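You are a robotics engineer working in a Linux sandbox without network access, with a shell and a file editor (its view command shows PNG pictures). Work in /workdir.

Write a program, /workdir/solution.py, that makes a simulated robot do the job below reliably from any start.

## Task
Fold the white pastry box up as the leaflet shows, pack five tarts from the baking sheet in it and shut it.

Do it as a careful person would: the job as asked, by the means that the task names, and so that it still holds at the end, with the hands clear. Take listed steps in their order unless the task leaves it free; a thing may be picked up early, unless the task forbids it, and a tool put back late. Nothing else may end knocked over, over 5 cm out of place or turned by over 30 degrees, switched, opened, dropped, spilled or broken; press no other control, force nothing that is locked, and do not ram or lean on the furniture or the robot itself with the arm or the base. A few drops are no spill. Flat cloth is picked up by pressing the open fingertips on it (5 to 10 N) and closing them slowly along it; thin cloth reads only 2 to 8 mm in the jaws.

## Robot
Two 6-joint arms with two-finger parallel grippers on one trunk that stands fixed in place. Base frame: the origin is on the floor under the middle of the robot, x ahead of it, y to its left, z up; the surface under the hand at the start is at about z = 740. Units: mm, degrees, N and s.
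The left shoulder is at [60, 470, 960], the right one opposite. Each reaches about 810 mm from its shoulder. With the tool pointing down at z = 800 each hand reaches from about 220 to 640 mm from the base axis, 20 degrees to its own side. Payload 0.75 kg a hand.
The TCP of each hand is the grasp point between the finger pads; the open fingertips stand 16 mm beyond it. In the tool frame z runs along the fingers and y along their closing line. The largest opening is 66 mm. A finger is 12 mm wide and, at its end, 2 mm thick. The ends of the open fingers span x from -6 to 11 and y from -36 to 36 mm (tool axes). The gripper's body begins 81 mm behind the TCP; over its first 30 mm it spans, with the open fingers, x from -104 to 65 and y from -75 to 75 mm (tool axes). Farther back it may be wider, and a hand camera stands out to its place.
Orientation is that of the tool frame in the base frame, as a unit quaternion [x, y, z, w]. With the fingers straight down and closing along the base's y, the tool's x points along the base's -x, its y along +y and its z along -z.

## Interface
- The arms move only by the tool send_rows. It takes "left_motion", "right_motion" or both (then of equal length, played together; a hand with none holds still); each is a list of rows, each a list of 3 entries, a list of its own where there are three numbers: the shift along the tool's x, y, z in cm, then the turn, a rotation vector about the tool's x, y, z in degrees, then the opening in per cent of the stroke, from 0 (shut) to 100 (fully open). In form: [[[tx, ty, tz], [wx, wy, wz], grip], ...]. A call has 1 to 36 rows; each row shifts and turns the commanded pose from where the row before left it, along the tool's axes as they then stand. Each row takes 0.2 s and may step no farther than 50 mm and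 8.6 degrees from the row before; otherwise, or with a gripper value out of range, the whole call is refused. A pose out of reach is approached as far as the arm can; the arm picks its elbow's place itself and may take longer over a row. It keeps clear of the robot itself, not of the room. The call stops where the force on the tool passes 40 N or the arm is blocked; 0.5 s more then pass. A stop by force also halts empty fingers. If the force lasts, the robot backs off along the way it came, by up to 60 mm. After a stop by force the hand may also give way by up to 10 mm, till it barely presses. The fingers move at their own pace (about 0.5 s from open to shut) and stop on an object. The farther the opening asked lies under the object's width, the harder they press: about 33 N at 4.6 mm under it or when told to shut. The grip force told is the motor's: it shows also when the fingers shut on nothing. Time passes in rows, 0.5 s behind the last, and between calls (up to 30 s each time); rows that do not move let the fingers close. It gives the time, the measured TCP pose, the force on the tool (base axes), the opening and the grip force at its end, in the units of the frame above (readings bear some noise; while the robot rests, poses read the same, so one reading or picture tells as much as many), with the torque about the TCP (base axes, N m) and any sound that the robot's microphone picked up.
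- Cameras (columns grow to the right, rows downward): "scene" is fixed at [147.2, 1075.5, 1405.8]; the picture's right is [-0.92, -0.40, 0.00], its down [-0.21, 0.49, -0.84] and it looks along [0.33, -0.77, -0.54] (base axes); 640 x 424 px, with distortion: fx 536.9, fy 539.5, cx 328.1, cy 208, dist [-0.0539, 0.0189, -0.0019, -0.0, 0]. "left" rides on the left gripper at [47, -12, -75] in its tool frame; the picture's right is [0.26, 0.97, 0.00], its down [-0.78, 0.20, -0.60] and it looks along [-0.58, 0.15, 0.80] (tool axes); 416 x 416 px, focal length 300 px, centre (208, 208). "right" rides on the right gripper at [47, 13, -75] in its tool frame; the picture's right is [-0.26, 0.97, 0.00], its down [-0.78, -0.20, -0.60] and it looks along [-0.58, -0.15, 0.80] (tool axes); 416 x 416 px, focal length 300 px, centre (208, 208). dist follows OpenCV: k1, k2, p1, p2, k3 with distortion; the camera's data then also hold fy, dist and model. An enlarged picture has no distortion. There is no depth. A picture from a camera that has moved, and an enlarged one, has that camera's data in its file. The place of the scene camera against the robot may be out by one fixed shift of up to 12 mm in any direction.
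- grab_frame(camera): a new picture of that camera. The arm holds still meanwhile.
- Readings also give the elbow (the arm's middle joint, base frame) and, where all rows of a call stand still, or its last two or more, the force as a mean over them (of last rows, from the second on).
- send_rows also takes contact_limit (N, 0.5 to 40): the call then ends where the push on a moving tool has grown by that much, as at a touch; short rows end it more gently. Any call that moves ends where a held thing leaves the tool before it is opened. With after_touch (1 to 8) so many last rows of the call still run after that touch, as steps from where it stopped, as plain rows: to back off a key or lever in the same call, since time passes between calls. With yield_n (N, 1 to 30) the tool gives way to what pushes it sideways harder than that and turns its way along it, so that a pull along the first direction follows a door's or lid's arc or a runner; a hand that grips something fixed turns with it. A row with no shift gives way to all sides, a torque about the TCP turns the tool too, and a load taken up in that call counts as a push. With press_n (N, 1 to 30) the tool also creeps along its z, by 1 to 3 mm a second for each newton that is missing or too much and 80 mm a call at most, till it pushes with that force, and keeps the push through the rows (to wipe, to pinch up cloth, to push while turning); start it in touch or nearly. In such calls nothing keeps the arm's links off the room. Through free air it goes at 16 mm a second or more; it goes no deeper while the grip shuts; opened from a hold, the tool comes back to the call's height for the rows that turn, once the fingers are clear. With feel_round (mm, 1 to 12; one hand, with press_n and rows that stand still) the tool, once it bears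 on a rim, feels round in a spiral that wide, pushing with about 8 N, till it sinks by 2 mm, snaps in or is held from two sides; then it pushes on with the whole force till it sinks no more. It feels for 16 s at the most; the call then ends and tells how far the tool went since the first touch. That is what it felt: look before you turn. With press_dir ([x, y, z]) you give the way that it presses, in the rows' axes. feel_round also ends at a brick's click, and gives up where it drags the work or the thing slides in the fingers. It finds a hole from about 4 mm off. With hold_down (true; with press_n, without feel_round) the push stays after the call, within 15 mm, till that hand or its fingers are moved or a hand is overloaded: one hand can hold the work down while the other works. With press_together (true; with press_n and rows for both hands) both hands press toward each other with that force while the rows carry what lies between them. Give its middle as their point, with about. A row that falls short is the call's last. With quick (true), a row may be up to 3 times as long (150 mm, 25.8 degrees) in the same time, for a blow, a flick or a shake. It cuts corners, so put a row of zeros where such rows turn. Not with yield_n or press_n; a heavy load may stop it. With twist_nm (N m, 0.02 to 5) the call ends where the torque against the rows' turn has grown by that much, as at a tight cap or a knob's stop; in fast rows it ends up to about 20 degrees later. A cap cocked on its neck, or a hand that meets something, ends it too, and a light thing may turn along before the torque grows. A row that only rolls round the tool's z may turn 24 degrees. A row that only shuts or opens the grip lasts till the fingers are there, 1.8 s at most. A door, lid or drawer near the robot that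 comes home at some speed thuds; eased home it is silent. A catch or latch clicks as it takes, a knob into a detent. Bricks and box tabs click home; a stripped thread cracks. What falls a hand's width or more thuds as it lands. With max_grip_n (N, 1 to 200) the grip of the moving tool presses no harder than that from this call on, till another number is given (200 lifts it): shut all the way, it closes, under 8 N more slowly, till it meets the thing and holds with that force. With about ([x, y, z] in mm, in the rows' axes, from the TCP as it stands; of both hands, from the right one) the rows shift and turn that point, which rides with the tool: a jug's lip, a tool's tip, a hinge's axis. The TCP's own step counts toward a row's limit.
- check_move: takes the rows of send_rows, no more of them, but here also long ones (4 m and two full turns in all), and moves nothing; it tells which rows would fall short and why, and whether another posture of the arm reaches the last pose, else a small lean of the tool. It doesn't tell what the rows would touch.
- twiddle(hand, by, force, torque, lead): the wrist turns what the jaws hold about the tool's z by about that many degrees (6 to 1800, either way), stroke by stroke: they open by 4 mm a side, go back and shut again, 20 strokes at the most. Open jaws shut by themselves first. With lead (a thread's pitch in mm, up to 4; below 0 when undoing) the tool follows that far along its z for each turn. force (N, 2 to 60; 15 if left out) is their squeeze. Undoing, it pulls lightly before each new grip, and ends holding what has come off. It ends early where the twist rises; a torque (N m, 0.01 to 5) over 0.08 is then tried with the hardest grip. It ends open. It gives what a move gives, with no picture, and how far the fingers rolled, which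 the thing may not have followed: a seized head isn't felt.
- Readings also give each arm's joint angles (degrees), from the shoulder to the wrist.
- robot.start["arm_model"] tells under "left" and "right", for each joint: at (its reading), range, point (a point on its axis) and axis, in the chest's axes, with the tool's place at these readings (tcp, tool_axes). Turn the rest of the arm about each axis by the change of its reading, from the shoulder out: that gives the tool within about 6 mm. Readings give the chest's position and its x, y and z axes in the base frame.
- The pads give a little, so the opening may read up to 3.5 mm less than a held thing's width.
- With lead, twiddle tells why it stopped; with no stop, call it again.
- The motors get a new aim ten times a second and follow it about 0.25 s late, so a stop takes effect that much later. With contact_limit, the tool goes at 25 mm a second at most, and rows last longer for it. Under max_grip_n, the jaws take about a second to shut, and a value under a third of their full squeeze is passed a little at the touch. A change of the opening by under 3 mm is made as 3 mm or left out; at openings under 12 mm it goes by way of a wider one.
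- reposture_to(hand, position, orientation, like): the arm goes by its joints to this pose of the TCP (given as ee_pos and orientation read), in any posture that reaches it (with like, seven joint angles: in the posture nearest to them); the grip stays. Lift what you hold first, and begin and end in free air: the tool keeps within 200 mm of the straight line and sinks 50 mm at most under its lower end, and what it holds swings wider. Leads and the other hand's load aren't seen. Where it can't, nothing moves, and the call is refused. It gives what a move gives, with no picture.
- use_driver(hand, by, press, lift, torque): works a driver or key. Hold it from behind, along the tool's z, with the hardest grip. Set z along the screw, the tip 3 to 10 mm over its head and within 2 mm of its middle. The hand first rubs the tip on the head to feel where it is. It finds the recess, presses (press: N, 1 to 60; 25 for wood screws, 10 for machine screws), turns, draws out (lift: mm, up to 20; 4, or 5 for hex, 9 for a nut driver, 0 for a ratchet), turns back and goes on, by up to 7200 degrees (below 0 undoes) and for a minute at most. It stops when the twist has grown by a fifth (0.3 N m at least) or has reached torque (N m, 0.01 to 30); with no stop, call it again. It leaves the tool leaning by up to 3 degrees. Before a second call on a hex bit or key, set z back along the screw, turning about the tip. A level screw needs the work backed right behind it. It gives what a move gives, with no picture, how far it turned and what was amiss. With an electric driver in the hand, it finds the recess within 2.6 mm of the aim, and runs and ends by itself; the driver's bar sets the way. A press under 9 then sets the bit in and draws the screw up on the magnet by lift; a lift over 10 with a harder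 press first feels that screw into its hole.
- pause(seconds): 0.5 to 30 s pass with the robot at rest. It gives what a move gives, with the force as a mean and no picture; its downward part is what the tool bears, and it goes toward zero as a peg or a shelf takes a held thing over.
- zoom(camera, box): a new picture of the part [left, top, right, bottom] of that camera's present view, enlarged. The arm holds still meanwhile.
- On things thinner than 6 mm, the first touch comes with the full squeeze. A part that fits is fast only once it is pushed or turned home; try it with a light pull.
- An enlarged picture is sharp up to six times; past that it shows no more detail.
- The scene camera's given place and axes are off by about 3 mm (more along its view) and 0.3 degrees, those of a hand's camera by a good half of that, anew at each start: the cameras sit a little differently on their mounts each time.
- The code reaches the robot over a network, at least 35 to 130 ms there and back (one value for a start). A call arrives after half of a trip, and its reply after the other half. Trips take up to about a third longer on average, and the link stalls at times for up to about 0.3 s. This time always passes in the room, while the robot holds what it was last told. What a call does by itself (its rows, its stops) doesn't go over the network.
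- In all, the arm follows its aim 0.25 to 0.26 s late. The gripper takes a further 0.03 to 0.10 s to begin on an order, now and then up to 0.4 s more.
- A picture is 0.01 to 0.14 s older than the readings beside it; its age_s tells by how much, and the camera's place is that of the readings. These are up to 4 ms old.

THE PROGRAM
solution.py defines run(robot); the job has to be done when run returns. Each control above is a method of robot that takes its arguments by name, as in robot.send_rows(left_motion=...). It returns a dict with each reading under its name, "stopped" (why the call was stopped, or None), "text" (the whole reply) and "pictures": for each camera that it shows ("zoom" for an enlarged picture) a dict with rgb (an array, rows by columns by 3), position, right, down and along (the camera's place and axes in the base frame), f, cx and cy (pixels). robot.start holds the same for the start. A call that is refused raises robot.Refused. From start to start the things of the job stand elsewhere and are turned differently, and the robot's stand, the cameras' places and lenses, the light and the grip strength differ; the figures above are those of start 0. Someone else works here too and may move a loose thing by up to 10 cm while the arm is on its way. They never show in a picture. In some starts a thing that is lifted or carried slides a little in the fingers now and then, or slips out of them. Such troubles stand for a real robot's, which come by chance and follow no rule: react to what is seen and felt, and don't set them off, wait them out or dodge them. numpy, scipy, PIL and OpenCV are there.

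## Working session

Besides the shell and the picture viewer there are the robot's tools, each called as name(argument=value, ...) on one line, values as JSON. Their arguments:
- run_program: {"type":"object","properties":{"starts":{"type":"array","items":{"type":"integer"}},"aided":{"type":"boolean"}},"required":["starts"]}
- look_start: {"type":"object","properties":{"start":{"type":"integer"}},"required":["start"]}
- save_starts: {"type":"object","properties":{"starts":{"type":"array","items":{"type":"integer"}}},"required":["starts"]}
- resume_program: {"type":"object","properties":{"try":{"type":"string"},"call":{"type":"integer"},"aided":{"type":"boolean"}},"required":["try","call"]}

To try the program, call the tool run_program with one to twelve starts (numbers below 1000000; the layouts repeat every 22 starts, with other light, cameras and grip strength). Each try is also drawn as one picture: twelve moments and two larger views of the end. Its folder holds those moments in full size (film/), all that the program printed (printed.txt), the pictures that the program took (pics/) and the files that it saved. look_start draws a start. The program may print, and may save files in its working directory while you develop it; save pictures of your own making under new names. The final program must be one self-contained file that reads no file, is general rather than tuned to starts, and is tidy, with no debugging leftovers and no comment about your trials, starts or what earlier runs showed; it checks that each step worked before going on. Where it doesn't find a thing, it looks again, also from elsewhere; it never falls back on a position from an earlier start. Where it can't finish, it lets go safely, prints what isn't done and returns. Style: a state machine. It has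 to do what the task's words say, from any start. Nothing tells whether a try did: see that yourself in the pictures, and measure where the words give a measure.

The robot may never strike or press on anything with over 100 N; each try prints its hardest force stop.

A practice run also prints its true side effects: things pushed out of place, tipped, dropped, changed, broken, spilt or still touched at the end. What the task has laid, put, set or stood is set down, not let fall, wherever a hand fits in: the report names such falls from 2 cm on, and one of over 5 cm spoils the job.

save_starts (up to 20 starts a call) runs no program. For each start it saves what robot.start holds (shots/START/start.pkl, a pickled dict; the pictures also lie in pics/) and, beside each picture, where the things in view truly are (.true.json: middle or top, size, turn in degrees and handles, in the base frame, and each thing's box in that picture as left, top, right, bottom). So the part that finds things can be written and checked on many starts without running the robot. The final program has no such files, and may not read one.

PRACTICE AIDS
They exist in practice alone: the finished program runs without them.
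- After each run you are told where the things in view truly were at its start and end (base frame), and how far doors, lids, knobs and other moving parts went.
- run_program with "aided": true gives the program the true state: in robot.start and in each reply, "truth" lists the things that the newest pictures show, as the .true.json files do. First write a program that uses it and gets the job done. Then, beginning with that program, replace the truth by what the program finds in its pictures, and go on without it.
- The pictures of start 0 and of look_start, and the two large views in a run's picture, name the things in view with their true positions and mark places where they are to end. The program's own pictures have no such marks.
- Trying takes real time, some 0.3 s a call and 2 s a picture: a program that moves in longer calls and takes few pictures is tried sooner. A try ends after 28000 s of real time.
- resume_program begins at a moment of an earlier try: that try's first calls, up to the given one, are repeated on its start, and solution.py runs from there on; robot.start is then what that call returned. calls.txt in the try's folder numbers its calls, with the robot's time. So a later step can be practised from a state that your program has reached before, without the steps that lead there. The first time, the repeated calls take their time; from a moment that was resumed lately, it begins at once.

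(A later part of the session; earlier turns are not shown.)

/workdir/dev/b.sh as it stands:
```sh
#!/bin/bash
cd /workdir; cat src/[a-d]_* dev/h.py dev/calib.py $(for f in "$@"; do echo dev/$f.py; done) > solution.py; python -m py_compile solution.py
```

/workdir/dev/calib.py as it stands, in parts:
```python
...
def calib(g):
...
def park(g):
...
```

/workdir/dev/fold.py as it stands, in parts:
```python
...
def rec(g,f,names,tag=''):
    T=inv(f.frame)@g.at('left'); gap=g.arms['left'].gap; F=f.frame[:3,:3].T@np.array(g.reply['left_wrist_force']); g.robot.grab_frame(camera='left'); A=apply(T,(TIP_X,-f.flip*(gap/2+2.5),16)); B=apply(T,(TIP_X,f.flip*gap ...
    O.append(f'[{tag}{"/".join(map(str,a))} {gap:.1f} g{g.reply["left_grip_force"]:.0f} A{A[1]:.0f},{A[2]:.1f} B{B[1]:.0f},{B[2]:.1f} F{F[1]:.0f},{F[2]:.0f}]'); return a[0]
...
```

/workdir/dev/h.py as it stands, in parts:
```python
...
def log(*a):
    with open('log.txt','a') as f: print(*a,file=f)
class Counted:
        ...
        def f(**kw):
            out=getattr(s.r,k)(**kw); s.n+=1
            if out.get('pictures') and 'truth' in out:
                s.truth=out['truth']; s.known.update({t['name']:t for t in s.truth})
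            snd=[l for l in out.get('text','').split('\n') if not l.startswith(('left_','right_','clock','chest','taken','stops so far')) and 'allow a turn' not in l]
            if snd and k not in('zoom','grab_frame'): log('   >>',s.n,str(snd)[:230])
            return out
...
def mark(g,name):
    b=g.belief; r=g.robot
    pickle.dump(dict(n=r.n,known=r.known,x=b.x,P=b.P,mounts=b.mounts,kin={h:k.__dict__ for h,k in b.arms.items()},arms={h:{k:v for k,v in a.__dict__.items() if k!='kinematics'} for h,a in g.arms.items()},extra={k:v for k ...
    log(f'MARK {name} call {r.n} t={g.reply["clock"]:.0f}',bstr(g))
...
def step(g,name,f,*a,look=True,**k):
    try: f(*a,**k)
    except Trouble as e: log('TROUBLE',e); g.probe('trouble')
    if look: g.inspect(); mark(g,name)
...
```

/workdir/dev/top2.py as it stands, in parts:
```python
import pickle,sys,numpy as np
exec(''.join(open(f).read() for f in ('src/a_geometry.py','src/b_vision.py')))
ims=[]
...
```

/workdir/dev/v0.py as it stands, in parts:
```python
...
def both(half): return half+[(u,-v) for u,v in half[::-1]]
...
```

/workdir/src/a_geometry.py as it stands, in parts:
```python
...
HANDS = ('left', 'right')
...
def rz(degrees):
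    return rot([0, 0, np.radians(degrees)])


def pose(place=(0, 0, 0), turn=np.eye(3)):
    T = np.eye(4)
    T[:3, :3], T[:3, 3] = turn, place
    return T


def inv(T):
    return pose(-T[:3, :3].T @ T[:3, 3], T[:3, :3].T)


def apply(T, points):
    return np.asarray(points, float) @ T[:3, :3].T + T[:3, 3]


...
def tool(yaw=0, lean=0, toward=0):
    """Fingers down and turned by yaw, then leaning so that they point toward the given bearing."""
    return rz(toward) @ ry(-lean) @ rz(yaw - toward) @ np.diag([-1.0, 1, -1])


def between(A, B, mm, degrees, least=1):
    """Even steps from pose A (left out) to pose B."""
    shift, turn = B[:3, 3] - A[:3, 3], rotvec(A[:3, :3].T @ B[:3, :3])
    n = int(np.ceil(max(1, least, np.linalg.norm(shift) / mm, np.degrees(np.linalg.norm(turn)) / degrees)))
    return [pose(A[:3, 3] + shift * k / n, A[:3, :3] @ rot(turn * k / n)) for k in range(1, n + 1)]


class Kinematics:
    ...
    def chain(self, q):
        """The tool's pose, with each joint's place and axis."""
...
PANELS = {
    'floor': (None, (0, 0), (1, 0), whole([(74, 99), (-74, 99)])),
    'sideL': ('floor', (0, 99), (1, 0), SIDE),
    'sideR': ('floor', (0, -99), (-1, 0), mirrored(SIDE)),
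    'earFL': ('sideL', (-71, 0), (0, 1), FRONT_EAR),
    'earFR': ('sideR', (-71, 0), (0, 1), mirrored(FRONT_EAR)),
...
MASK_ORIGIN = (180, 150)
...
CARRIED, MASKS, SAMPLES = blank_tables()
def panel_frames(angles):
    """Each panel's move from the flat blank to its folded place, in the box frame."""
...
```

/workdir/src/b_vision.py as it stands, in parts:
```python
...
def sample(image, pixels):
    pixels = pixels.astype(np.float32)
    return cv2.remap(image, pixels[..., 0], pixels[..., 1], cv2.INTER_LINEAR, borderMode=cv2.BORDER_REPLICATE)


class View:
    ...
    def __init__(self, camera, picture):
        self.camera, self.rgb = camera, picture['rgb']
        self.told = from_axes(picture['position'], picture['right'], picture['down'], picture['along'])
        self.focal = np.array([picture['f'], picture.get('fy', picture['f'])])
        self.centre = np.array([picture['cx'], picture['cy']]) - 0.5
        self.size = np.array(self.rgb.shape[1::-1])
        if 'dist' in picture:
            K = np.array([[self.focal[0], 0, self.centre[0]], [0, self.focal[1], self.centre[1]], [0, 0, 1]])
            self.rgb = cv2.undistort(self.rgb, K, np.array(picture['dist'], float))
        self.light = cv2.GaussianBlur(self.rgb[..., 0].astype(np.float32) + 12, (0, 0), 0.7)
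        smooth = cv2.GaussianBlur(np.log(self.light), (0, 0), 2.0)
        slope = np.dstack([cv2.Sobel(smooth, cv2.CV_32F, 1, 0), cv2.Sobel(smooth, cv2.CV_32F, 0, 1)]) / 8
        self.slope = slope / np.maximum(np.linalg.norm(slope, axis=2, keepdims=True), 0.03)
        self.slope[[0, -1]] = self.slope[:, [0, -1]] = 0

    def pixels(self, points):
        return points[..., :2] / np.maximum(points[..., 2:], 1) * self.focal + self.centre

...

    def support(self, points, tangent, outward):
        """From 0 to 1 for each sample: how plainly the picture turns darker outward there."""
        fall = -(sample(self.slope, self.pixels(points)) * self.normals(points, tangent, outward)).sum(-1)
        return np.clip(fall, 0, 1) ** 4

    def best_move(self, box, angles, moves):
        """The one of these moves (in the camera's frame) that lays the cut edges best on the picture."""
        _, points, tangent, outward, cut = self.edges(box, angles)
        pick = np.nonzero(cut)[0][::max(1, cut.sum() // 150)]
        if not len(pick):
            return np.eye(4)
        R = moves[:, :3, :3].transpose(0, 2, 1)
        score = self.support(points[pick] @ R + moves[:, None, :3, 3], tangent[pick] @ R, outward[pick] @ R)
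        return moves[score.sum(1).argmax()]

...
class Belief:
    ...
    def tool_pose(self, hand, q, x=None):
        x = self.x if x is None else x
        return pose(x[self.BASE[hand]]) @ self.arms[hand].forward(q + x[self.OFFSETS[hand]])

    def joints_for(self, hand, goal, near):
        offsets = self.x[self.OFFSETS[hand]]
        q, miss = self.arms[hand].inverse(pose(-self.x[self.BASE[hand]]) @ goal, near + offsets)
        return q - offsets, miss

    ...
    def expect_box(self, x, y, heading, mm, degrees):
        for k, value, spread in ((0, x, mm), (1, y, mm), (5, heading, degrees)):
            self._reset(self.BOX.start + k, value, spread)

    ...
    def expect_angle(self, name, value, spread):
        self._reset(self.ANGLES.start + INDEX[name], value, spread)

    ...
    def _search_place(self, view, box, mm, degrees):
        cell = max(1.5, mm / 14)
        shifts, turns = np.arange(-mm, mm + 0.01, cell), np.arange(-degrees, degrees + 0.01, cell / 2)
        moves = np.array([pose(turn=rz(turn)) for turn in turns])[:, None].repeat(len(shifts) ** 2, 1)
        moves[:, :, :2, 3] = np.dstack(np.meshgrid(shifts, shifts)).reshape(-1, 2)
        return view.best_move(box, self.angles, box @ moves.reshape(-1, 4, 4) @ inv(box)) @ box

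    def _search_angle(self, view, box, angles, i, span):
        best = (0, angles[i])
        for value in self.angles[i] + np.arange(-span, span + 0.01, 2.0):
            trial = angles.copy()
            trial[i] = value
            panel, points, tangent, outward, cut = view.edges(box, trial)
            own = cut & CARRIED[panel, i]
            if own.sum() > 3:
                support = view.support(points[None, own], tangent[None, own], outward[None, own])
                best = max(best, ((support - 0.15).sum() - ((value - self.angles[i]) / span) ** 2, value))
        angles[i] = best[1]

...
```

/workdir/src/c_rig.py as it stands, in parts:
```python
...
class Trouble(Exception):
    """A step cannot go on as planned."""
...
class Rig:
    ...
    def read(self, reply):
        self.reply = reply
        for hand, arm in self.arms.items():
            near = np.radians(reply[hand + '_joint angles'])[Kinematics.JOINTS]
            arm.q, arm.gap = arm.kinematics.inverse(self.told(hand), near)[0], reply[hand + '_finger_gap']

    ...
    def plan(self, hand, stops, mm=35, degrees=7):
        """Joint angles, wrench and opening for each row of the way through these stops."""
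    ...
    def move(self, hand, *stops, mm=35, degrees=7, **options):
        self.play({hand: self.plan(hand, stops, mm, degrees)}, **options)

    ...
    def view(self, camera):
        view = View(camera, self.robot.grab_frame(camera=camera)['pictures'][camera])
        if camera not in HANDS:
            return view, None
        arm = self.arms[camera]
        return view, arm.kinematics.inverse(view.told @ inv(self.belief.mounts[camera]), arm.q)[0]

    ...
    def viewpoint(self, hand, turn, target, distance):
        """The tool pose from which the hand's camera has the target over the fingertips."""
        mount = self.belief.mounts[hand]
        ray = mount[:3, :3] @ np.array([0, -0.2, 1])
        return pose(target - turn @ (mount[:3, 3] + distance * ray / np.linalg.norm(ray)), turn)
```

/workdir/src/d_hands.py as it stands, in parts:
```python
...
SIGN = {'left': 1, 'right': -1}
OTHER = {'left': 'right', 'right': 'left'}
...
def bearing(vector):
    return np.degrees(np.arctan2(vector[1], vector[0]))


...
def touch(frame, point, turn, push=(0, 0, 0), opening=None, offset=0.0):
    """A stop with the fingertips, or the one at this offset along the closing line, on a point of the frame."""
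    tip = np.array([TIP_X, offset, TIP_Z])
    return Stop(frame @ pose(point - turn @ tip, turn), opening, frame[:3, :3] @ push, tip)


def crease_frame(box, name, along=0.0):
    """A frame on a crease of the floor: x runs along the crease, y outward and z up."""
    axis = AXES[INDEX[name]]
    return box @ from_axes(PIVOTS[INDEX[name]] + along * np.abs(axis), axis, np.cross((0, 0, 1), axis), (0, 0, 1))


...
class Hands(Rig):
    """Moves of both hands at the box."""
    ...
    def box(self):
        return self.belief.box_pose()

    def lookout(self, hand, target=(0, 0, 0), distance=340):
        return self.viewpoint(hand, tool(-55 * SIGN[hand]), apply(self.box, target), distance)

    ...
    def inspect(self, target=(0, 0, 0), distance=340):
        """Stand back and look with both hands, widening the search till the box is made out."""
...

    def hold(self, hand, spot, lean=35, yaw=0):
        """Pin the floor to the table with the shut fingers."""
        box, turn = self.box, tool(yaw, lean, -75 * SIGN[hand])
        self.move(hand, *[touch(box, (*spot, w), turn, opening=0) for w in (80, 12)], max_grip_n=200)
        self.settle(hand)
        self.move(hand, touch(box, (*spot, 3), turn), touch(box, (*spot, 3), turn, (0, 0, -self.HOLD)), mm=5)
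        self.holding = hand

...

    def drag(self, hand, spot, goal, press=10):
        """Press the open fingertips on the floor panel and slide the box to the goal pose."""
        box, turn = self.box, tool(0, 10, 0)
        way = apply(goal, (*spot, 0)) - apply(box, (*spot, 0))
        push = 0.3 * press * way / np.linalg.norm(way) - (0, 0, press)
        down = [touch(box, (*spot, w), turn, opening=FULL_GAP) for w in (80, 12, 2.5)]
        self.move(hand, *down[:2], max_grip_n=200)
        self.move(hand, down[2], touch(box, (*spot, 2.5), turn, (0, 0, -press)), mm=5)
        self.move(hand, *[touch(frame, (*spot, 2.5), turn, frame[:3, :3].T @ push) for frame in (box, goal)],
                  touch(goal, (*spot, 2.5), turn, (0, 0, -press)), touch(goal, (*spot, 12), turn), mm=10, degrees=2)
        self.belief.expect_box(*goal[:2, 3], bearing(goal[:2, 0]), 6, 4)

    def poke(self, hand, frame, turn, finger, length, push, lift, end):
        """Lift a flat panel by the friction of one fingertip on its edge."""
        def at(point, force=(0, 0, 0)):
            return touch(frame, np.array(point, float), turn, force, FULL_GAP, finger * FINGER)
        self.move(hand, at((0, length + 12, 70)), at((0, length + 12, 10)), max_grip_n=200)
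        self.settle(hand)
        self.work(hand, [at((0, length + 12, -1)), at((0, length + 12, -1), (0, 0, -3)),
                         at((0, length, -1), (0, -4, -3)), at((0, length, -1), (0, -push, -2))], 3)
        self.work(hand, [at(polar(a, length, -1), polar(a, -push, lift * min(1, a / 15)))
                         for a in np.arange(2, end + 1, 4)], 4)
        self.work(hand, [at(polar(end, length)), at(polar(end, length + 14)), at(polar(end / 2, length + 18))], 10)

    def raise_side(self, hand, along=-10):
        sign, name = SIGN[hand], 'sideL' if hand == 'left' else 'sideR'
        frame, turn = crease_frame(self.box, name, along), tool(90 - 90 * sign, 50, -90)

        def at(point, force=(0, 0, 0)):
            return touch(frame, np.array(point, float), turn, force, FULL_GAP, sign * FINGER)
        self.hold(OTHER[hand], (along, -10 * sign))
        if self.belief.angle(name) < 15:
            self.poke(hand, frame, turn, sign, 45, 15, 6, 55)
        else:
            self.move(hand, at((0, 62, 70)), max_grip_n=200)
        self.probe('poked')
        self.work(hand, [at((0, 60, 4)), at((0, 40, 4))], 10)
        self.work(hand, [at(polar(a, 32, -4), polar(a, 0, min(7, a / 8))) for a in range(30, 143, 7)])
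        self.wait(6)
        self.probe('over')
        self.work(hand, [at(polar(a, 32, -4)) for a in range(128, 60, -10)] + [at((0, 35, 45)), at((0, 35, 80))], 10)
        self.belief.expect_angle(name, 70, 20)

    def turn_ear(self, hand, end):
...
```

View /workdir/dev/v.png

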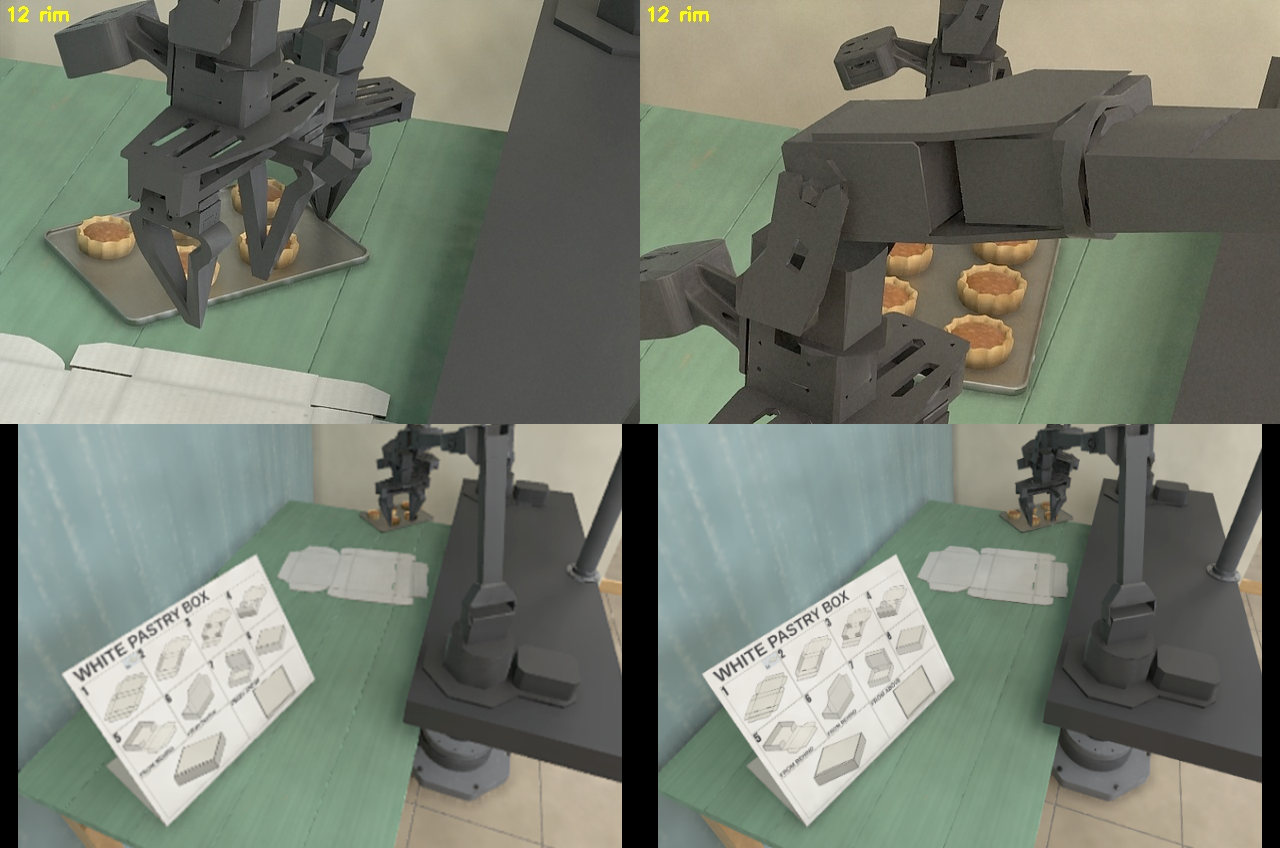

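```bash
cd /workdir; cat > dev/dry.py <<'E'
import pickle,sys,glob,numpy as np
from scipy.spatial import cKDTree
exec(''.join(open(f).read() for f in sorted(glob.glob('src/[a-f]_*')))); np.set_printoptions(precision=0,suppress=True,linewidth=200)
def boxpts(x,y,z,d=7):
    a=[np.linspace(*r,max(2,int(abs(r[1]-r[0])/d)+1)) for r in (x,y,z)]; P=np.stack(np.meshgrid(*a,indexing='ij'),-1); m=np.ones(P.shape[:3],bool); m[1:-1,1:-1,1:-1]=0; return P[m]
BODY=np.vstack([boxpts((-25,25),(-75,75),(-103,-81)),boxpts((25,65),(-26,26),(-98,-74)),boxpts((-110,-62),(-23,23),(-142,-97)),boxpts((-62,-30),(-18,18),(-140,-108)),boxpts((-33,25),(-30,30),(-135,-103)),boxpts((-36,36),(-36,36),(-225,-135),10)])
def finger():
    o=[]
    for z in np.arange(16,-82,-5.):
        d=16-z; th=min(2.5+.4*d,30); x0=max(-3-.48*d,-35); x1=min(7+.25*d+(8 if d>62 else 0),30)
        if d>78: x0,x1=-20,20
        o+=[(x,y,z) for x in np.linspace(x0,x1,max(3,int((x1-x0)/6))) for y in (0,th)]+[(x,th/2,z) for x in (x0,x1)]
    return np.array(o)
FP=finger()
def cloud(g,h,q,gap,skip=0):
    T=g.belief.tool_pose(h,q); f=FP[FP[:,2]<=16-skip]+(0,gap/2,0); _,pts,_=g.belief.arms[h].chain(q); w=apply(T,(0,0,-200)); e=pts[2]+(pts[3]-pts[2])*0; d=(w-e)/np.linalg.norm(w-e); a=np.cross(d,(0,0,1)); a/=np.linalg.norm(a); b=np.cross(a,d)
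    arm=[w-d*s+32*(a*c+b*n) for s in range(-20,260,14) for c,n in map(unit,range(0,360,30))]
    return np.vstack([apply(T,np.vstack([BODY,f,f*(1,-1,1)])),arm])
PP=[(np.argwhere(m[::3,::3])[:,::-1]*3-MASK_ORIGIN) for m in MASKS]
class R: start=pickle.load(open('shots/0/start.pkl','rb'))
def dry(cls):
    class D(cls):
        def __init__(s):
            cls.__init__(s,R); s.rec={}; s.rows=0
            for a in s.arms.values(): a.gap=66
        def note(s,k,v,info=''):
            if k not in s.rec or v<s.rec[k][0]: s.rec[k]=(v,f'{s.rows}{info}')
        def play(s,plans,**o):
            for k in range(max(map(len,plans.values()))):
                s.rows+=1
                for h,rows in plans.items():
                    a=s.arms[h]; q,a.wrench,a.opening=rows[min(k,len(rows)-1)]; s.note('-jstep',-np.degrees(np.abs(q-a.q).max()),h[0]); a.q=a.goal=q; a.gap=a.opening
                    m=np.degrees(np.minimum(q-a.kinematics.limits[:,0],a.kinematics.limits[:,1]-q)); s.note('limit',m.min(),f'{h[0]}j{m.argmin()}'); s.note('sing',abs(np.degrees(q[4])),h[0])
                    s.note('reach',612-np.linalg.norm(apply(s.at(h),(0,0,-200))-(60,470*SIGN[h],960)),h[0])
                C={h:cloud(s,h,a.q,a.opening,25) for h,a in s.arms.items()}
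                s.note('hands',cKDTree(C['left']).query(C['right'],distance_upper_bound=150)[0].min())
                fr=s.box@panel_frames(s.belief.angles)
                for h in plans:
                    c=C[h]; s.note('table',c[:,2].min()-740,h[0]); s.note('platform',np.hypot(np.maximum(c[:,0]-182,0),np.maximum(c[:,2]-833,0)).min(),h[0]); t=cKDTree(c)
                    for i,n in enumerate(PANELS):
                        if n not in s.ignore: s.note('card',t.query(apply(fr[i],np.c_[PP[i],np.zeros(len(PP[i]))]),distance_upper_bound=60)[0].min()-1.5,h[0]+n)
        ignore=()
        def settle(s,*a,**k): pass
        def wait(s,t): s.rows+=int(t*5)
        def probe(s,*a,**k): pass
        def look(s,h): return True
        def swing(s,h,T): a=s.arms[h]; a.q=a.goal=s.belief.joints_for(h,T,a.kinematics.home)[0]
        def set(s,**k):
            for n,v in k.items(): s.belief.expect_angle(n,v,1)
        def do(s,name,f,*a,ignore=(),**k):
            s.rec={}; s.rows=0; s.ignore=ignore; err=''
            try: f(*a,**k)
            except Trouble as e: err=e
            lim={'-jstep':-16,'limit':12,'sing':15,'reach':25,'hands':70,'table':8,'platform':25,'card':15}
            print(f'{name} [{s.rows}]',*[f'{k}={v:.0f}@{i}' for k,(v,i) in s.rec.items() if v<lim[k]],err)
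    g=D(); g.belief.expect_box(375,40,0,1,1); g.swing('left',pose([300,400,980],tool(-20))); g.swing('right',pose([330,-250,980],tool(20))); return g
E
cat > dev/d1.py <<'E'
exec(open('dev/dry.py').read())
g=dry(Hands)
g.do('look',g.inspect)
print([g.at(h)[:3,3] for h in HANDS])
E
python dev/d1.py
```

```text
look [9] hands=1@9 
[array([301., 103., 974.]), array([301., -23., 972.])]
```

```bash
cd /workdir; python - <<'E'
s=open('src/d_hands.py').read()
s=s.replace("tool(-55 * SIGN[hand]), apply(self.box, target), distance)","tool(-50 * SIGN[hand], 16, -80 * SIGN[hand]), apply(self.box, target), distance)")
open('src/d_hands.py','w').write(s)
E
cat > dev/d1.py <<'E'
exec(open('dev/dry.py').read())
g=dry(Hands)
g.do('look',g.inspect)
print([g.at(h)[:3,3] for h in HANDS])
g.do('drag',g.drag,'left',(10,20),pose((375,41,741.5))); g.do('look',g.inspect)
for h in HANDS:
    g.do('side',g.raise_side,h); g.set(**{'side'+h[0].upper():78}); g.do('look',g.inspect)
for h in HANDS:
    g.do('hold',g.hold,OTHER[h],(0,-35*SIGN[h]))
    for e in (-1,1): g.do('ear',g.turn_ear,h,e,ignore=('earFL','earFR','earBL','earBR'))
    g.do('look',g.inspect)
E
python dev/d1.py
```

```text
look [7] 
[array([285., 156., 946.]), array([285., -76., 944.])]
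drag [23] hands=33@8 
look [9] hands=37@2 
side [139] hands=52@93 table=8@35l card=13@12rfloor 
look [17] 
side [139] hands=52@93 table=8@35r card=4@12lsideL 
look [17] card=10@1lsideL 
hold [20] card=6@12rsideR 
ear [74] hands=53@36 platform=16@14l card=6@11rsideR 
ear [72] hands=53@62 card=6@9rsideR 
look [16] card=10@1rsideR 
hold [20] card=6@12lsideL 
ear [74] hands=53@36 platform=16@14r card=6@11lsideL 
ear [72] hands=53@62 card=6@9lsideL 
look [16] card=10@1lsideL 
```

```bash
cd /workdir; python - <<'E'
s=open('src/d_hands.py').read()
a=s.index("    def drag("); b=s.index("    def poke(")
s=s[:a]+'''    def drag(self, spots, goal, press=9):
        """Press open fingertips on these spots of the card and slide the box to the goal pose."""
        box, ways = self.box, {}
        for hand, spot in spots.items():
            turn, way = tool(0, 25, -50 * SIGN[hand]), apply(goal, (*spot, 0)) - apply(box, (*spot, 0))
            push = 0.3 * press * way / (np.linalg.norm(way) + 1) - (0, 0, press)

            def at(frame, w, force=(0, 0, 0)):
                return touch(pose(apply(frame, (*spot, w))), np.zeros(3), turn, force, 0)
            ways[hand] = [[at(box, 80), at(box, 14)], [at(box, 2.5), at(box, 2.5, (0, 0, -press))],
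                          [at(frame, 2.5, push) for frame in [box] + between(box, goal, 10, 2)]
                          + [at(goal, 2.5, (0, 0, -press)), at(goal, 14)]]
        for part, mm in enumerate((35, 5, 15)):
            self.play({hand: self.plan(hand, way[part], mm) for hand, way in ways.items()}, max_grip_n=200)
        self.belief.expect_box(*goal[:2, 3], bearing(goal[:2, 0]), 8, 3 if len(spots) > 1 else 12)

    def aside(self, hand):
        self.move(hand, pose((300, 250 * SIGN[hand], 970), tool(-30 * SIGN[hand])), mm=42)

    def place_box(self, x, y):
        """Slide the box to a place with its lid pointing ahead: from afar with one hand, then with both."""
        for _ in range(4):
            here, heading = self.box[:3, 3], bearing(self.box[:2, 0])
            if np.hypot(here[0] - x, here[1] - y) < 14 and abs(heading) < 5:
                return
            if np.hypot(here[0] - x, here[1] - y) > 70 or abs(heading) < 3:
                self.aside('right')
                self.drag({'left': (30, 0)}, pose((x, y, here[2]), rz(heading)))
            else:
                self.drag({'left': (160, 45), 'right': (-15, -15)}, pose((x, y, here[2])))
            self.inspect()
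            self.probe('dragged')
        raise Trouble('the box does not stay where it is pushed')

'''+s[b:]
s=s.replace("def hold(self, hand, spot, lean=35, yaw=0)","def hold(self, hand, spot, lean=33, yaw=0)").replace("self.hold(OTHER[hand], (along, -10 * sign))","self.hold(OTHER[hand], (along, -8 * sign))")
open('src/d_hands.py','w').write(s)
E
cat > dev/d1.py <<'E'
exec(open('dev/dry.py').read())
g=dry(Hands)
for p in ((323,147,32),(332,233,-32),(365,339,3),(252,225,2),(433,244,23)):
    g.belief.expect_box(*p,1,1); g.aside('right'); g.do('place',g.place_box,390,40)
for h in HANDS:
    g.do('side',g.raise_side,h); g.set(**{'side'+h[0].upper():78}); g.do('look',g.inspect)
for h in HANDS:
    g.do('hold',g.hold,OTHER[h],(0,-18*SIGN[h]))
    for e in (-1,1): g.do('ear',g.turn_ear,h,e,ignore=('earFL','earFR','earBL','earBR'))
    g.do('look',g.inspect)
E
python dev/d1.py
cat > dev/e14.py <<'E'
@guarded
def run(robot):
    g=Hands(Counted(robot)); calib(g); park(g); SHOT[0]=0; g.place_box(390,40)
    for h in HANDS:
        g.aside(OTHER[h])
        for yaw,lean,tw,t,d in ((0,35,-80,(0,60),200),(-20,10,-60,(-40,0),200),(-90,20,-60,(60,20),220)):
            s=SIGN[h]; g.move(h,g.viewpoint(h,tool(yaw*s,lean,tw*s),apply(g.box,(t[0],t[1]*s,0)),d)); g.look(h)
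    g.inspect(); mark(g,'cal'); SHOT[0]=1
    for h in HANDS: step(g,'side'+h,g.raise_side,h)
    for h in HANDS:
        def ears():
            g.hold(OTHER[h],(0,-18*SIGN[h]))
            for e in (-1,1): g.turn_ear(h,e)
        step(g,'ears'+h,ears)
E
dev/b.sh e14
```

```text
place [90] sing=5@14l hands=64@84 
place [99] -jstep=-31@11l limit=0@66lj1 sing=5@19l reach=15@61l hands=4@59 
place [62] -jstep=-20@11l sing=10@31l 
place [17] -jstep=-43@11l sing=4@10l platform=8@14l the left hand does not reach [320. 177. 759.]
place [1] the left hand does not reach [399. 251. 811.]
side [0] the right hand does not reach [404. 130. 862.]
look [0] the left hand does not reach [280. 231. 806.]
side [17] -jstep=-36@2l limit=3@5lj5 sing=6@1l card=4@9lsideL the right hand does not reach [468.  77. 858.]
look [8] limit=6@8lj5 sing=15@3l card=11@1lsideL the right hand does not reach [343. 128. 944.]
hold [0] the right hand does not reach [405.  94. 871.]
ear [0] the left hand does not reach [391. 269. 833.]
ear [0] the left hand does not reach [429. 285. 833.]
look [1] limit=6@1lj5 the right hand does not reach [343. 128. 944.]
hold [13] -jstep=-21@3l limit=5@1lj5 card=9@5lsideL 
ear [13] -jstep=-25@11r limit=0@13rj1 reach=8@11r the right hand does not reach [386.  89. 777.]
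ear [0] the right hand does not reach [415.  96. 786.]
look [8] limit=2@1rj1 reach=9@2r the right hand does not reach [377.  95. 859.]
```

```bash
cd /workdir; python - <<'E'
s=open('src/d_hands.py').read()
s=s.replace('''            turn, way = tool(0, 25, -50 * SIGN[hand]), apply(goal''','''            way = apply(goal''')
s=s.replace('''                return touch(pose(apply(frame, (*spot, w))), np.zeros(3), turn, force, 0)
''','''                point = apply(frame, (*spot, w))
                return touch(np.eye(4), point, reaching(hand, point, least=18 * (len(spots) - 1)), force, 0)
''')
s=s.replace('''def crease_frame(''','''def reaching(hand, point, yaw=0, least=0):
    """The tool's turn that leans away from the shoulder just enough to reach a point near the table."""
    way = point[:2] - (60, 470 * SIGN[hand])
    return tool(yaw, max(least, np.degrees(np.arcsin(np.clip((np.linalg.norm(way) - 550) / 216, 0, 1)))), bearing(way))


def crease_frame(''')
open('src/d_hands.py','w').write(s)
E
python dev/d1.py; dev/b.sh e14
```

```text
place [91] hands=36@78 
place [99] limit=10@66lj1 hands=1@59 card=10@66llid 
place [62] 
place [55] 
place [94] hands=36@81 
side [139] hands=46@93 table=8@35l card=14@12rfloor 
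look [17] 
side [139] hands=46@93 table=8@35r card=4@12lsideL 
look [17] card=11@1lsideL 
hold [20] card=9@12rsideR 
ear [74] hands=35@36 card=9@11rsideR 
ear [72] hands=33@36 card=9@9rsideR 
look [15] hands=56@8 
hold [20] card=8@12learFL 
ear [74] hands=35@36 card=9@11lsideL 
ear [72] hands=33@36 card=9@9lsideL 
look [15] hands=56@8 
```

```bash
cd /workdir; python - <<'E'
s=open('src/d_hands.py').read()
s=s.replace('''                self.drag({'left': (160, 45), 'right': (-15, -15)}, pose((x, y, here[2])))
''','''                hand = 'left' if heading > 0 else 'right'
                self.drag({hand: (160, 60 * SIGN[hand]), OTHER[hand]: (-15, -35 * SIGN[hand])}, pose((x, y, here[2])))
''')
open('src/d_hands.py','w').write(s)
E
python dev/d1.py | head -5; dev/b.sh e14
```

```text
place [91] hands=62@78 
place [98] limit=12@85rj1 card=13@85rlid 
place [62] 
place [55] 
place [94] hands=62@81 
```

run_program(starts=[7,15], aided=true)

```text
start 7: the program ran to its end; ended at 68 s after 48 calls; force stops 0; side effects: tart sheet was pushed out of place; picture: runs/031_start7/film.png
truly, at the start (base frame, mm): white pastry box middle [323.0, 147.0, 741.0], turned -58.0 degrees; tart middle [347.0, -352.0, 753.0], turned 5.0 degrees; white pastry box inside top [324.0, 148.0, 743.0], turned -58.0 degrees; tart middle [423.0, -305.0, 753.0], turned 45.0 degrees; tart middle [332.0, -193.0, 753.0], turned 165.0 degrees; tart middle [415.0, -226.0, 753.0], turned 125.0 degrees; tart middle [339.0, -273.0, 753.0], turned 85.0 degrees; baking sheet middle [379.0, -269.0, 744.0], turned 5.0 degrees; white pastry box right front ear middle [304.0, -9.0, 741.0], turned to -0.0 degrees (shut 90.0, open 0.0); white pastry box front wall middle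 [241.0, 95.0, 741.0], turned to -0.0 degrees (shut 90.0, open 0.0); white pastry box wall top middle [219.0, 81.0, 741.0], turned to -0.0 degrees (shut 90.0, open 0.0); white pastry box right side middle [388.0, 44.0, 741.0], turned to 0.0 degrees (shut 90.0, open 0.0); white pastry box inner wall middle [198.0, 68.0, 741.0], turned to 0.0 degrees (shut 90.0, open 0.0); white pastry box right back ear middle [469.0, 96.0, 741.0], turned to 0.0 degrees (shut 90.0, open 0.0); white pastry box left front ear middle [174.0, 197.0, 741.0], turned to -0.0 degrees (shut 90.0, open 0.0); white pastry box back wall middle [405.0, 199.0, 741.0], turned to -0.0 degrees (shut 90.0, open 0.0)
truly, at the end (base frame, mm): white pastry box middle [392.0, 40.0, 741.0], turned -55.0 degrees; tart middle [366.0, -430.0, 753.0], turned 6.0 degrees; white pastry box inside top [393.0, 41.0, 743.0], turned -55.0 degrees; tart middle [441.0, -382.0, 753.0], turned 46.0 degrees; tart middle [350.0, -271.0, 753.0], turned 166.0 degrees; tart middle [434.0, -303.0, 753.0], turned 126.0 degrees; tart middle [358.0, -350.0, 753.0], turned 85.0 degrees; white pastry box left side middle [322.0, 140.0, 742.0], turned to 0.3 degrees (shut 90.0, open 0.0); white pastry box inner wall middle [271.0, -45.0, 742.0], turned to 0.0 degrees (shut 90.0, open 0.0); white pastry box wall top middle [292.0, -30.0, 742.0], turned to 0.0 degrees (shut 90.0, open 0.0); white pastry box front wall middle [313.0, -16.0, 742.0], turned to 0.1 degrees (shut 90.0, open 0.0); white pastry box right front ear middle [380.0, -117.0, 742.0], turned to -0.0 degrees (shut 90.0, open 0.0); white pastry box left front ear middle [241.0, 82.0, 742.0], turned to -0.0 degrees (shut 90.0, open 0.0); white pastry box left back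 ear middle [401.0, 195.0, 742.0], turned to 0.3 degrees (shut 90.0, open 0.0); white pastry box right side middle [462.0, -60.0, 742.0], turned to 0.3 degrees (shut 90.0, open 0.0); white pastry box back wall middle [471.0, 95.0, 742.0], turned to 0.0 degrees (shut 90.0, open 0.0)
truly, parts that move: white pastry box right front ear turns from 90 (shut) to 0 (open) degrees: -0 at the start, -0 to -0 on the way, -0 at the end; white pastry box front wall turns from 90 (shut) to 0 (open) degrees: -0 at the start, -0 to 0.1 on the way, 0.1 at the end; white pastry box wall top turns from 90 (shut) to 0 (open) degrees: -0 at the start, -0 to -0 on the way, 0 at the end; white pastry box right side turns from 90 (shut) to 0 (open) degrees: 0 at the start, 0 to 0.3 on the way, 0.3 at the end; white pastry box inner wall turns from 90 (shut) to 0 (open) degrees: 0 at the start, 0 to 0 on the way, 0 at the end; white pastry box right back ear turns from 90 (shut) to 0 (open) degrees: 0 at the start, 0 to 0.3 on the way, 0.3 at the end; white pastry box left front ear turns from 90 (shut) to 0 (open) degrees: -0 at the start, -0 to -0 on the way, -0 at the end; white pastry box back wall turns from 90 (shut) to 0 (open) degrees: -0 at the start, -0 to 0.1 on the way, 0 at the end

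start 15: the program ran to its end; ended at 71 s after 48 calls; force stops 0; side effects: tart sheet was pushed out of place; picture: runs/031_start15/film.png
truly, at the start (base frame, mm): white pastry box middle [338.0, 277.0, 741.0], turned -87.0 degrees; tart middle [497.0, -5.0, 753.0], turned 136.0 degrees; white pastry box inside top [339.0, 277.0, 743.0], turned -87.0 degrees; tart middle [357.0, -37.0, 753.0], turned -104.0 degrees; tart middle [387.0, -121.0, 753.0], turned -64.0 degrees; tart middle [412.0, 21.0, 753.0], turned 176.0 degrees; tart middle [442.0, -63.0, 753.0], turned -144.0 degrees; baking sheet middle [413.0, -35.0, 744.0], turned 136.0 degrees; white pastry box right side middle [345.0, 156.0, 741.0], turned to 0.0 degrees (shut 90.0, open 0.0); white pastry box back wall middle [434.0, 283.0, 741.0], turned to -0.0 degrees (shut 90.0, open 0.0); white pastry box front wall middle [241.0, 272.0, 741.0], turned to -0.0 degrees (shut 90.0, open 0.0); white pastry box right back ear middle [441.0, 162.0, 741.0], turned to 0.0 degrees (shut 90.0, open 0.0); white pastry box right front ear middle [246.0, 150.0, 741.0], turned to -0.0 degrees (shut 90.0, open 0.0); white pastry box wall top middle [215.0, 270.0, 741.0], turned to -0.0 degrees (shut 90.0, open 0.0); white pastry box inner wall middle [190.0, 269.0, 741.0], turned to 0.0 degrees (shut 90.0, open 0.0); white pastry box left side middle [330.0, 399.0, 741.0], turned to 0.0 degrees (shut 90.0, open 0.0)
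truly, at the end (base frame, mm): white pastry box middle [388.0, 46.0, 741.0], turned -81.0 degrees; tart middle [479.0, -333.0, 753.0], turned 137.0 degrees; white pastry box inside top [390.0, 46.0, 743.0], turned -81.0 degrees; tart middle [339.0, -367.0, 753.0], turned -103.0 degrees; tart middle [370.0, -451.0, 753.0], turned -63.0 degrees; tart middle [393.0, -308.0, 753.0], turned 178.0 degrees; white pastry box right front ear middle [310.0, -89.0, 742.0], turned to -0.0 degrees (shut 90.0, open 0.0); white pastry box left front ear middle [271.0, 151.0, 742.0], turned to 0.2 degrees (shut 90.0, open 0.0); white pastry box left side middle [369.0, 166.0, 742.0], turned to 0.3 degrees (shut 90.0, open 0.0); white pastry box front wall middle [293.0, 31.0, 742.0], turned to 0.2 degrees (shut 90.0, open 0.0); white pastry box wall top middle [267.0, 27.0, 742.0], turned to 0.0 degrees (shut 90.0, open 0.0); white pastry box inner wall middle [242.0, 23.0, 742.0], turned to 0.0 degrees (shut 90.0, open 0.0); white pastry box right side middle [408.0, -74.0, 742.0], turned to 0.3 degrees (shut 90.0, open 0.0); white pastry box left back ear middle [464.0, 181.0, 742.0], turned to 0.3 degrees (shut 90.0, open 0.0); white pastry box right back ear middle [503.0, -59.0, 742.0], turned to 0.3 degrees (shut 90.0, open 0.0); white pastry box back wall middle [484.0, 61.0, 742.0], turned to 0.0 degrees (shut 90.0, open 0.0)
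truly, parts that move: white pastry box right side turns from 90 (shut) to 0 (open) degrees: 0 at the start, 0 to 0.3 on the way, 0.3 at the end; white pastry box back wall turns from 90 (shut) to 0 (open) degrees: -0 at the start, -0 to -0 on the way, 0 at the end; white pastry box front wall turns from 90 (shut) to 0 (open) degrees: -0 at the start, -0 to 0.2 on the way, 0.2 at the end; white pastry box right back ear turns from 90 (shut) to 0 (open) degrees: 0 at the start, 0 to 0.3 on the way, 0.3 at the end; white pastry box right front ear turns from 90 (shut) to 0 (open) degrees: -0 at the start, -0 to -0 on the way, -0 at the end; white pastry box wall top turns from 90 (shut) to 0 (open) degrees: -0 at the start, -0 to -0 on the way, 0 at the end; white pastry box inner wall turns from 90 (shut) to 0 (open) degrees: 0 at the start, 0 to 0 on the way, 0 at the end; white pastry box left side turns from 90 (shut) to 0 (open) degrees: 0 at the start, 0 to 0.3 on the way, 0.3 at the end
```

```bash
cd /workdir; for d in runs/031*/; do echo $d; cut -c1-230 $d/log.txt | tail -n +6; done
```

```text
runs/031_start15/
  File "solution.py", line 280, in support
    fall = -(sample(self.slope, self.pixels(points)) * self.normals(points, tangent, outward)).sum(-1)
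             ~~~~~~^^^^^^^^^^^^^^^^^^^^^^^^^^^^^^^^^
  File "solution.py", line 237, in sample
    return cv2.remap(image, pixels[..., 0], pixels[..., 1], cv2.INTER_LINEAR, borderMode=cv2.BORDER_REPLICATE)
           ~~~~~~~~~^^^^^^^^^^^^^^^^^^^^^^^^^^^^^^^^^^^^^^^^^^^^^^^^^^^^^^^^^^^^^^^^^^^^^^^^^^^^^^^^^^^^^^^^^^
cv2.error: OpenCV(4.12.0) /io/opencv/modules/imgproc/src/imgwarp.cpp:1713: error: (-215:Assertion failed) dst.cols < SHRT_MAX && dst.rows < SHRT_MAX && src.cols < SHRT_MAX && src.rows < SHRT_MAX in function 'remap'


runs/031_start7/
  File "solution.py", line 280, in support
    fall = -(sample(self.slope, self.pixels(points)) * self.normals(points, tangent, outward)).sum(-1)
             ~~~~~~^^^^^^^^^^^^^^^^^^^^^^^^^^^^^^^^^
  File "solution.py", line 237, in sample
    return cv2.remap(image, pixels[..., 0], pixels[..., 1], cv2.INTER_LINEAR, borderMode=cv2.BORDER_REPLICATE)
           ~~~~~~~~~^^^^^^^^^^^^^^^^^^^^^^^^^^^^^^^^^^^^^^^^^^^^^^^^^^^^^^^^^^^^^^^^^^^^^^^^^^^^^^^^^^^^^^^^^^
cv2.error: OpenCV(4.12.0) /io/opencv/modules/imgproc/src/imgwarp.cpp:1713: error: (-215:Assertion failed) dst.cols < SHRT_MAX && dst.rows < SHRT_MAX && src.cols < SHRT_MAX && src.rows < SHRT_MAX in function 'remap'
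```

```bash
cd /workdir; python - <<'E'
s=open('src/b_vision.py').read()
a=s.index("        smooth = cv2.GaussianBlur(np.log(self.light)"); b=s.index("    def pixels(")
s=s[:a]+'''        self.slopes = {}

    def slope(self, blur):
        """The direction in which the picture turns lighter, at this blur; short where it hardly does."""
        if blur not in self.slopes:
            smooth = cv2.GaussianBlur(np.log(self.light), (0, 0), blur)
            slope = np.dstack([cv2.Sobel(smooth, cv2.CV_32F, 1, 0), cv2.Sobel(smooth, cv2.CV_32F, 0, 1)]) / 8
            slope /= np.maximum(np.linalg.norm(slope, axis=2, keepdims=True), 0.06 / blur)
            slope[[0, -1]] = slope[:, [0, -1]] = 0
            self.slopes[blur] = slope
        return self.slopes[blur]

'''+s[b:]
s=s.replace("def support(self, points, tangent, outward):","def support(self, points, tangent, outward, blur=2):").replace("sample(self.slope, self.pixels(points))","sample(self.slope(blur), self.pixels(points))")
s=s.replace("def best_move(self, box, angles, moves):","def best_move(self, box, angles, moves, blur=2):").replace("tangent[pick] @ R, outward[pick] @ R)","tangent[pick] @ R, outward[pick] @ R, blur)")
a=s.index("        cell = max(1.5, mm / 14)"); b=s.index("    def _search_angle(")
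s=s[:a]+'''        steps = np.linspace(-1, 1, 19)
        while True:
            cell = max(mm, 2 * degrees) / 9
            moves = np.array([pose(turn=rz(turn)) for turn in degrees * steps])[:, None].repeat(len(steps) ** 2, 1)
            moves[:, :, :2, 3] = mm * np.dstack(np.meshgrid(steps, steps)).reshape(-1, 2)
            blur = max(2, round(0.6 * cell * view.focal[0] / np.linalg.norm(box[:3, 3])))
            box = view.best_move(box, self.angles, box @ moves.reshape(-1, 4, 4) @ inv(box), blur) @ box
            if cell < 3:
                return box
            mm, degrees = 2.5 * cell, 1.2 * cell

'''+s[b:]
open('src/b_vision.py','w').write(s)
E
dev/b.sh e14
```

```text
(no output)
```

run_program(starts=[7,15], aided=true)

```text
start 7: the program ran to its end; ended at 107 s after 74 calls; force stops 0; side effects: tart sheet was pushed out of place; picture: runs/032_start7/film.png
truly, at the start (base frame, mm): white pastry box middle [323.0, 147.0, 741.0], turned -58.0 degrees; tart middle [347.0, -352.0, 753.0], turned 5.0 degrees; white pastry box inside top [324.0, 148.0, 743.0], turned -58.0 degrees; tart middle [423.0, -305.0, 753.0], turned 45.0 degrees; tart middle [332.0, -193.0, 753.0], turned 165.0 degrees; tart middle [415.0, -226.0, 753.0], turned 125.0 degrees; tart middle [339.0, -273.0, 753.0], turned 85.0 degrees; baking sheet middle [379.0, -269.0, 744.0], turned 5.0 degrees; white pastry box right front ear middle [304.0, -9.0, 741.0], turned to -0.0 degrees (shut 90.0, open 0.0); white pastry box front wall middle [241.0, 95.0, 741.0], turned to -0.0 degrees (shut 90.0, open 0.0); white pastry box wall top middle [219.0, 81.0, 741.0], turned to -0.0 degrees (shut 90.0, open 0.0); white pastry box right side middle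 [388.0, 44.0, 741.0], turned to 0.0 degrees (shut 90.0, open 0.0); white pastry box inner wall middle [198.0, 68.0, 741.0], turned to 0.0 degrees (shut 90.0, open 0.0); white pastry box right back ear middle [469.0, 96.0, 741.0], turned to 0.0 degrees (shut 90.0, open 0.0); white pastry box left front ear middle [174.0, 197.0, 741.0], turned to -0.0 degrees (shut 90.0, open 0.0); white pastry box back wall middle [405.0, 199.0, 741.0], turned to -0.0 degrees (shut 90.0, open 0.0)
truly, at the end (base frame, mm): white pastry box middle [399.0, 29.0, 742.0], turned -86.0 degrees; tart middle [365.0, -431.0, 753.0], turned 6.0 degrees; white pastry box inside top [400.0, 29.0, 743.0], turned -86.0 degrees; tart middle [441.0, -383.0, 753.0], turned 46.0 degrees; tart middle [350.0, -271.0, 753.0], turned 166.0 degrees; tart middle [434.0, -303.0, 753.0], turned 125.0 degrees; tart middle [358.0, -351.0, 753.0], turned 85.0 degrees; white pastry box right front ear middle [309.0, -100.0, 742.0], turned to 0.0 degrees (shut 90.0, open 0.0); white pastry box left front ear middle [291.0, 142.0, 742.0], turned to 0.0 degrees (shut 90.0, open 0.0); white pastry box left side middle [390.0, 150.0, 742.0], turned to 0.3 degrees (shut 90.0, open 0.0); white pastry box front wall middle [302.0, 21.0, 742.0], turned to 0.1 degrees (shut 90.0, open 0.0); white pastry box wall top middle [276.0, 19.0, 742.0], turned to -0.0 degrees (shut 90.0, open 0.0); white pastry box right side middle [408.0, -93.0, 742.0], turned to 0.3 degrees (shut 90.0, open 0.0); white pastry box inner wall middle [251.0, 18.0, 742.0], turned to -0.0 degrees (shut 90.0, open 0.0); white pastry box left back ear middle [485.0, 157.0, 742.0], turned to 0.3 degrees (shut 90.0, open 0.0); white pastry box right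 back ear middle [504.0, -85.0, 742.0], turned to 0.3 degrees (shut 90.0, open 0.0)
truly, parts that move: white pastry box right front ear turns from 90 (shut) to 0 (open) degrees: -0 at the start, -0 to -0 on the way, 0 at the end; white pastry box front wall turns from 90 (shut) to 0 (open) degrees: -0 at the start, -0 to 0.1 on the way, 0.1 at the end; white pastry box wall top turns from 90 (shut) to 0 (open) degrees: -0 at the start, -0 to -0 on the way, -0 at the end; white pastry box right side turns from 90 (shut) to 0 (open) degrees: 0 at the start, 0 to 0.3 on the way, 0.3 at the end; white pastry box inner wall turns from 90 (shut) to 0 (open) degrees: 0 at the start, 0 to 0 on the way, -0 at the end; white pastry box right back ear turns from 90 (shut) to 0 (open) degrees: 0 at the start, 0 to 0.3 on the way, 0.3 at the end; white pastry box left front ear turns from 90 (shut) to 0 (open) degrees: -0 at the start, -0 to -0 on the way, 0 at the end; white pastry box back wall turns from 90 (shut) to 0 (open) degrees: -0 at the start, -0 to -0 on the way, -0 at the end

start 15: the program ran to its end; ended at 225 s after 140 calls; force stops 2, the hardest at 44 N; side effects: tart sheet was pushed out of place; picture: runs/032_start15/film.png
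truly, at the start (base frame, mm): white pastry box middle [338.0, 277.0, 741.0], turned -87.0 degrees; tart middle [497.0, -5.0, 753.0], turned 136.0 degrees; white pastry box inside top [339.0, 277.0, 743.0], turned -87.0 degrees; tart middle [357.0, -37.0, 753.0], turned -104.0 degrees; tart middle [387.0, -121.0, 753.0], turned -64.0 degrees; tart middle [412.0, 21.0, 753.0], turned 176.0 degrees; tart middle [442.0, -63.0, 753.0], turned -144.0 degrees; baking sheet middle [413.0, -35.0, 744.0], turned 136.0 degrees; white pastry box right side middle [345.0, 156.0, 741.0], turned to 0.0 degrees (shut 90.0, open 0.0); white pastry box back wall middle [434.0, 283.0, 741.0], turned to -0.0 degrees (shut 90.0, open 0.0); white pastry box front wall middle [241.0, 272.0, 741.0], turned to -0.0 degrees (shut 90.0, open 0.0); white pastry box right back ear middle [441.0, 162.0, 741.0], turned to 0.0 degrees (shut 90.0, open 0.0); white pastry box right front ear middle [246.0, 150.0, 741.0], turned to -0.0 degrees (shut 90.0, open 0.0); white pastry box wall top middle [215.0, 270.0, 741.0], turned to -0.0 degrees (shut 90.0, open 0.0); white pastry box inner wall middle [190.0, 269.0, 741.0], turned to 0.0 degrees (shut 90.0, open 0.0); white pastry box left side middle [330.0, 399.0, 741.0], turned to 0.0 degrees (shut 90.0, open 0.0)
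truly, at the end (base frame, mm): white pastry box middle [367.0, 54.0, 742.0], turned -88.0 degrees; tart middle [480.0, -332.0, 753.0], turned 137.0 degrees; white pastry box inside top [368.0, 54.0, 743.0], turned -88.0 degrees; tart middle [340.0, -365.0, 753.0], turned -103.0 degrees; tart middle [394.0, -307.0, 753.0], turned 177.0 degrees; white pastry box left front ear middle [264.0, 172.0, 742.0], turned to 0.2 degrees (shut 90.0, open 0.0); white pastry box left side middle [363.0, 176.0, 742.0], turned to 0.1 degrees (shut 90.0, open 0.0); white pastry box front wall middle [270.0, 51.0, 742.0], turned to 0.2 degrees (shut 90.0, open 0.0); white pastry box wall top middle [244.0, 50.0, 742.0], turned to 0.0 degrees (shut 90.0, open 0.0); white pastry box inner wall middle [219.0, 49.0, 742.0], turned to 0.0 degrees (shut 90.0, open 0.0); white pastry box right front ear middle [271.0, -71.0, 742.0], turned to 0.2 degrees (shut 90.0, open 0.0); white pastry box right side middle [370.0, -68.0, 742.0], turned to 0.4 degrees (shut 90.0, open 0.0); white pastry box left back ear middle [459.0, 178.0, 742.0], turned to 0.4 degrees (shut 90.0, open 0.0); white pastry box back wall middle [463.0, 57.0, 742.0], turned to -0.0 degrees (shut 90.0, open 0.0); white pastry box right back ear middle [467.0, -64.0, 742.0], turned to 0.3 degrees (shut 90.0, open 0.0); white pastry box left lid wing middle [554.0, 171.0, 742.0], turned to 0.2 degrees (shut 90.0, open 0.0)
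truly, parts that move: white pastry box right side turns from 90 (shut) to 0 (open) degrees: 0 at the start, 0 to 3.7 on the way, 0.4 at the end; white pastry box back wall turns from 90 (shut) to 0 (open) degrees: -0 at the start, -0 to 0.1 on the way, -0 at the end; white pastry box front wall turns from 90 (shut) to 0 (open) degrees: -0 at the start, -0 to 0.2 on the way, 0.2 at the end; white pastry box right back ear turns from 90 (shut) to 0 (open) degrees: 0 at the start, 0 to 0.3 on the way, 0.3 at the end; white pastry box right front ear turns from 90 (shut) to 0 (open) degrees: -0 at the start, -0 to 0.2 on the way, 0.2 at the end; white pastry box wall top turns from 90 (shut) to 0 (open) degrees: -0 at the start, -0 to -0 on the way, 0 at the end; white pastry box inner wall turns from 90 (shut) to 0 (open) degrees: 0 at the start, 0 to 0 on the way, 0 at the end; white pastry box left side turns from 90 (shut) to 0 (open) degrees: 0 at the start, 0 to 0.3 on the way, 0.1 at the end
```

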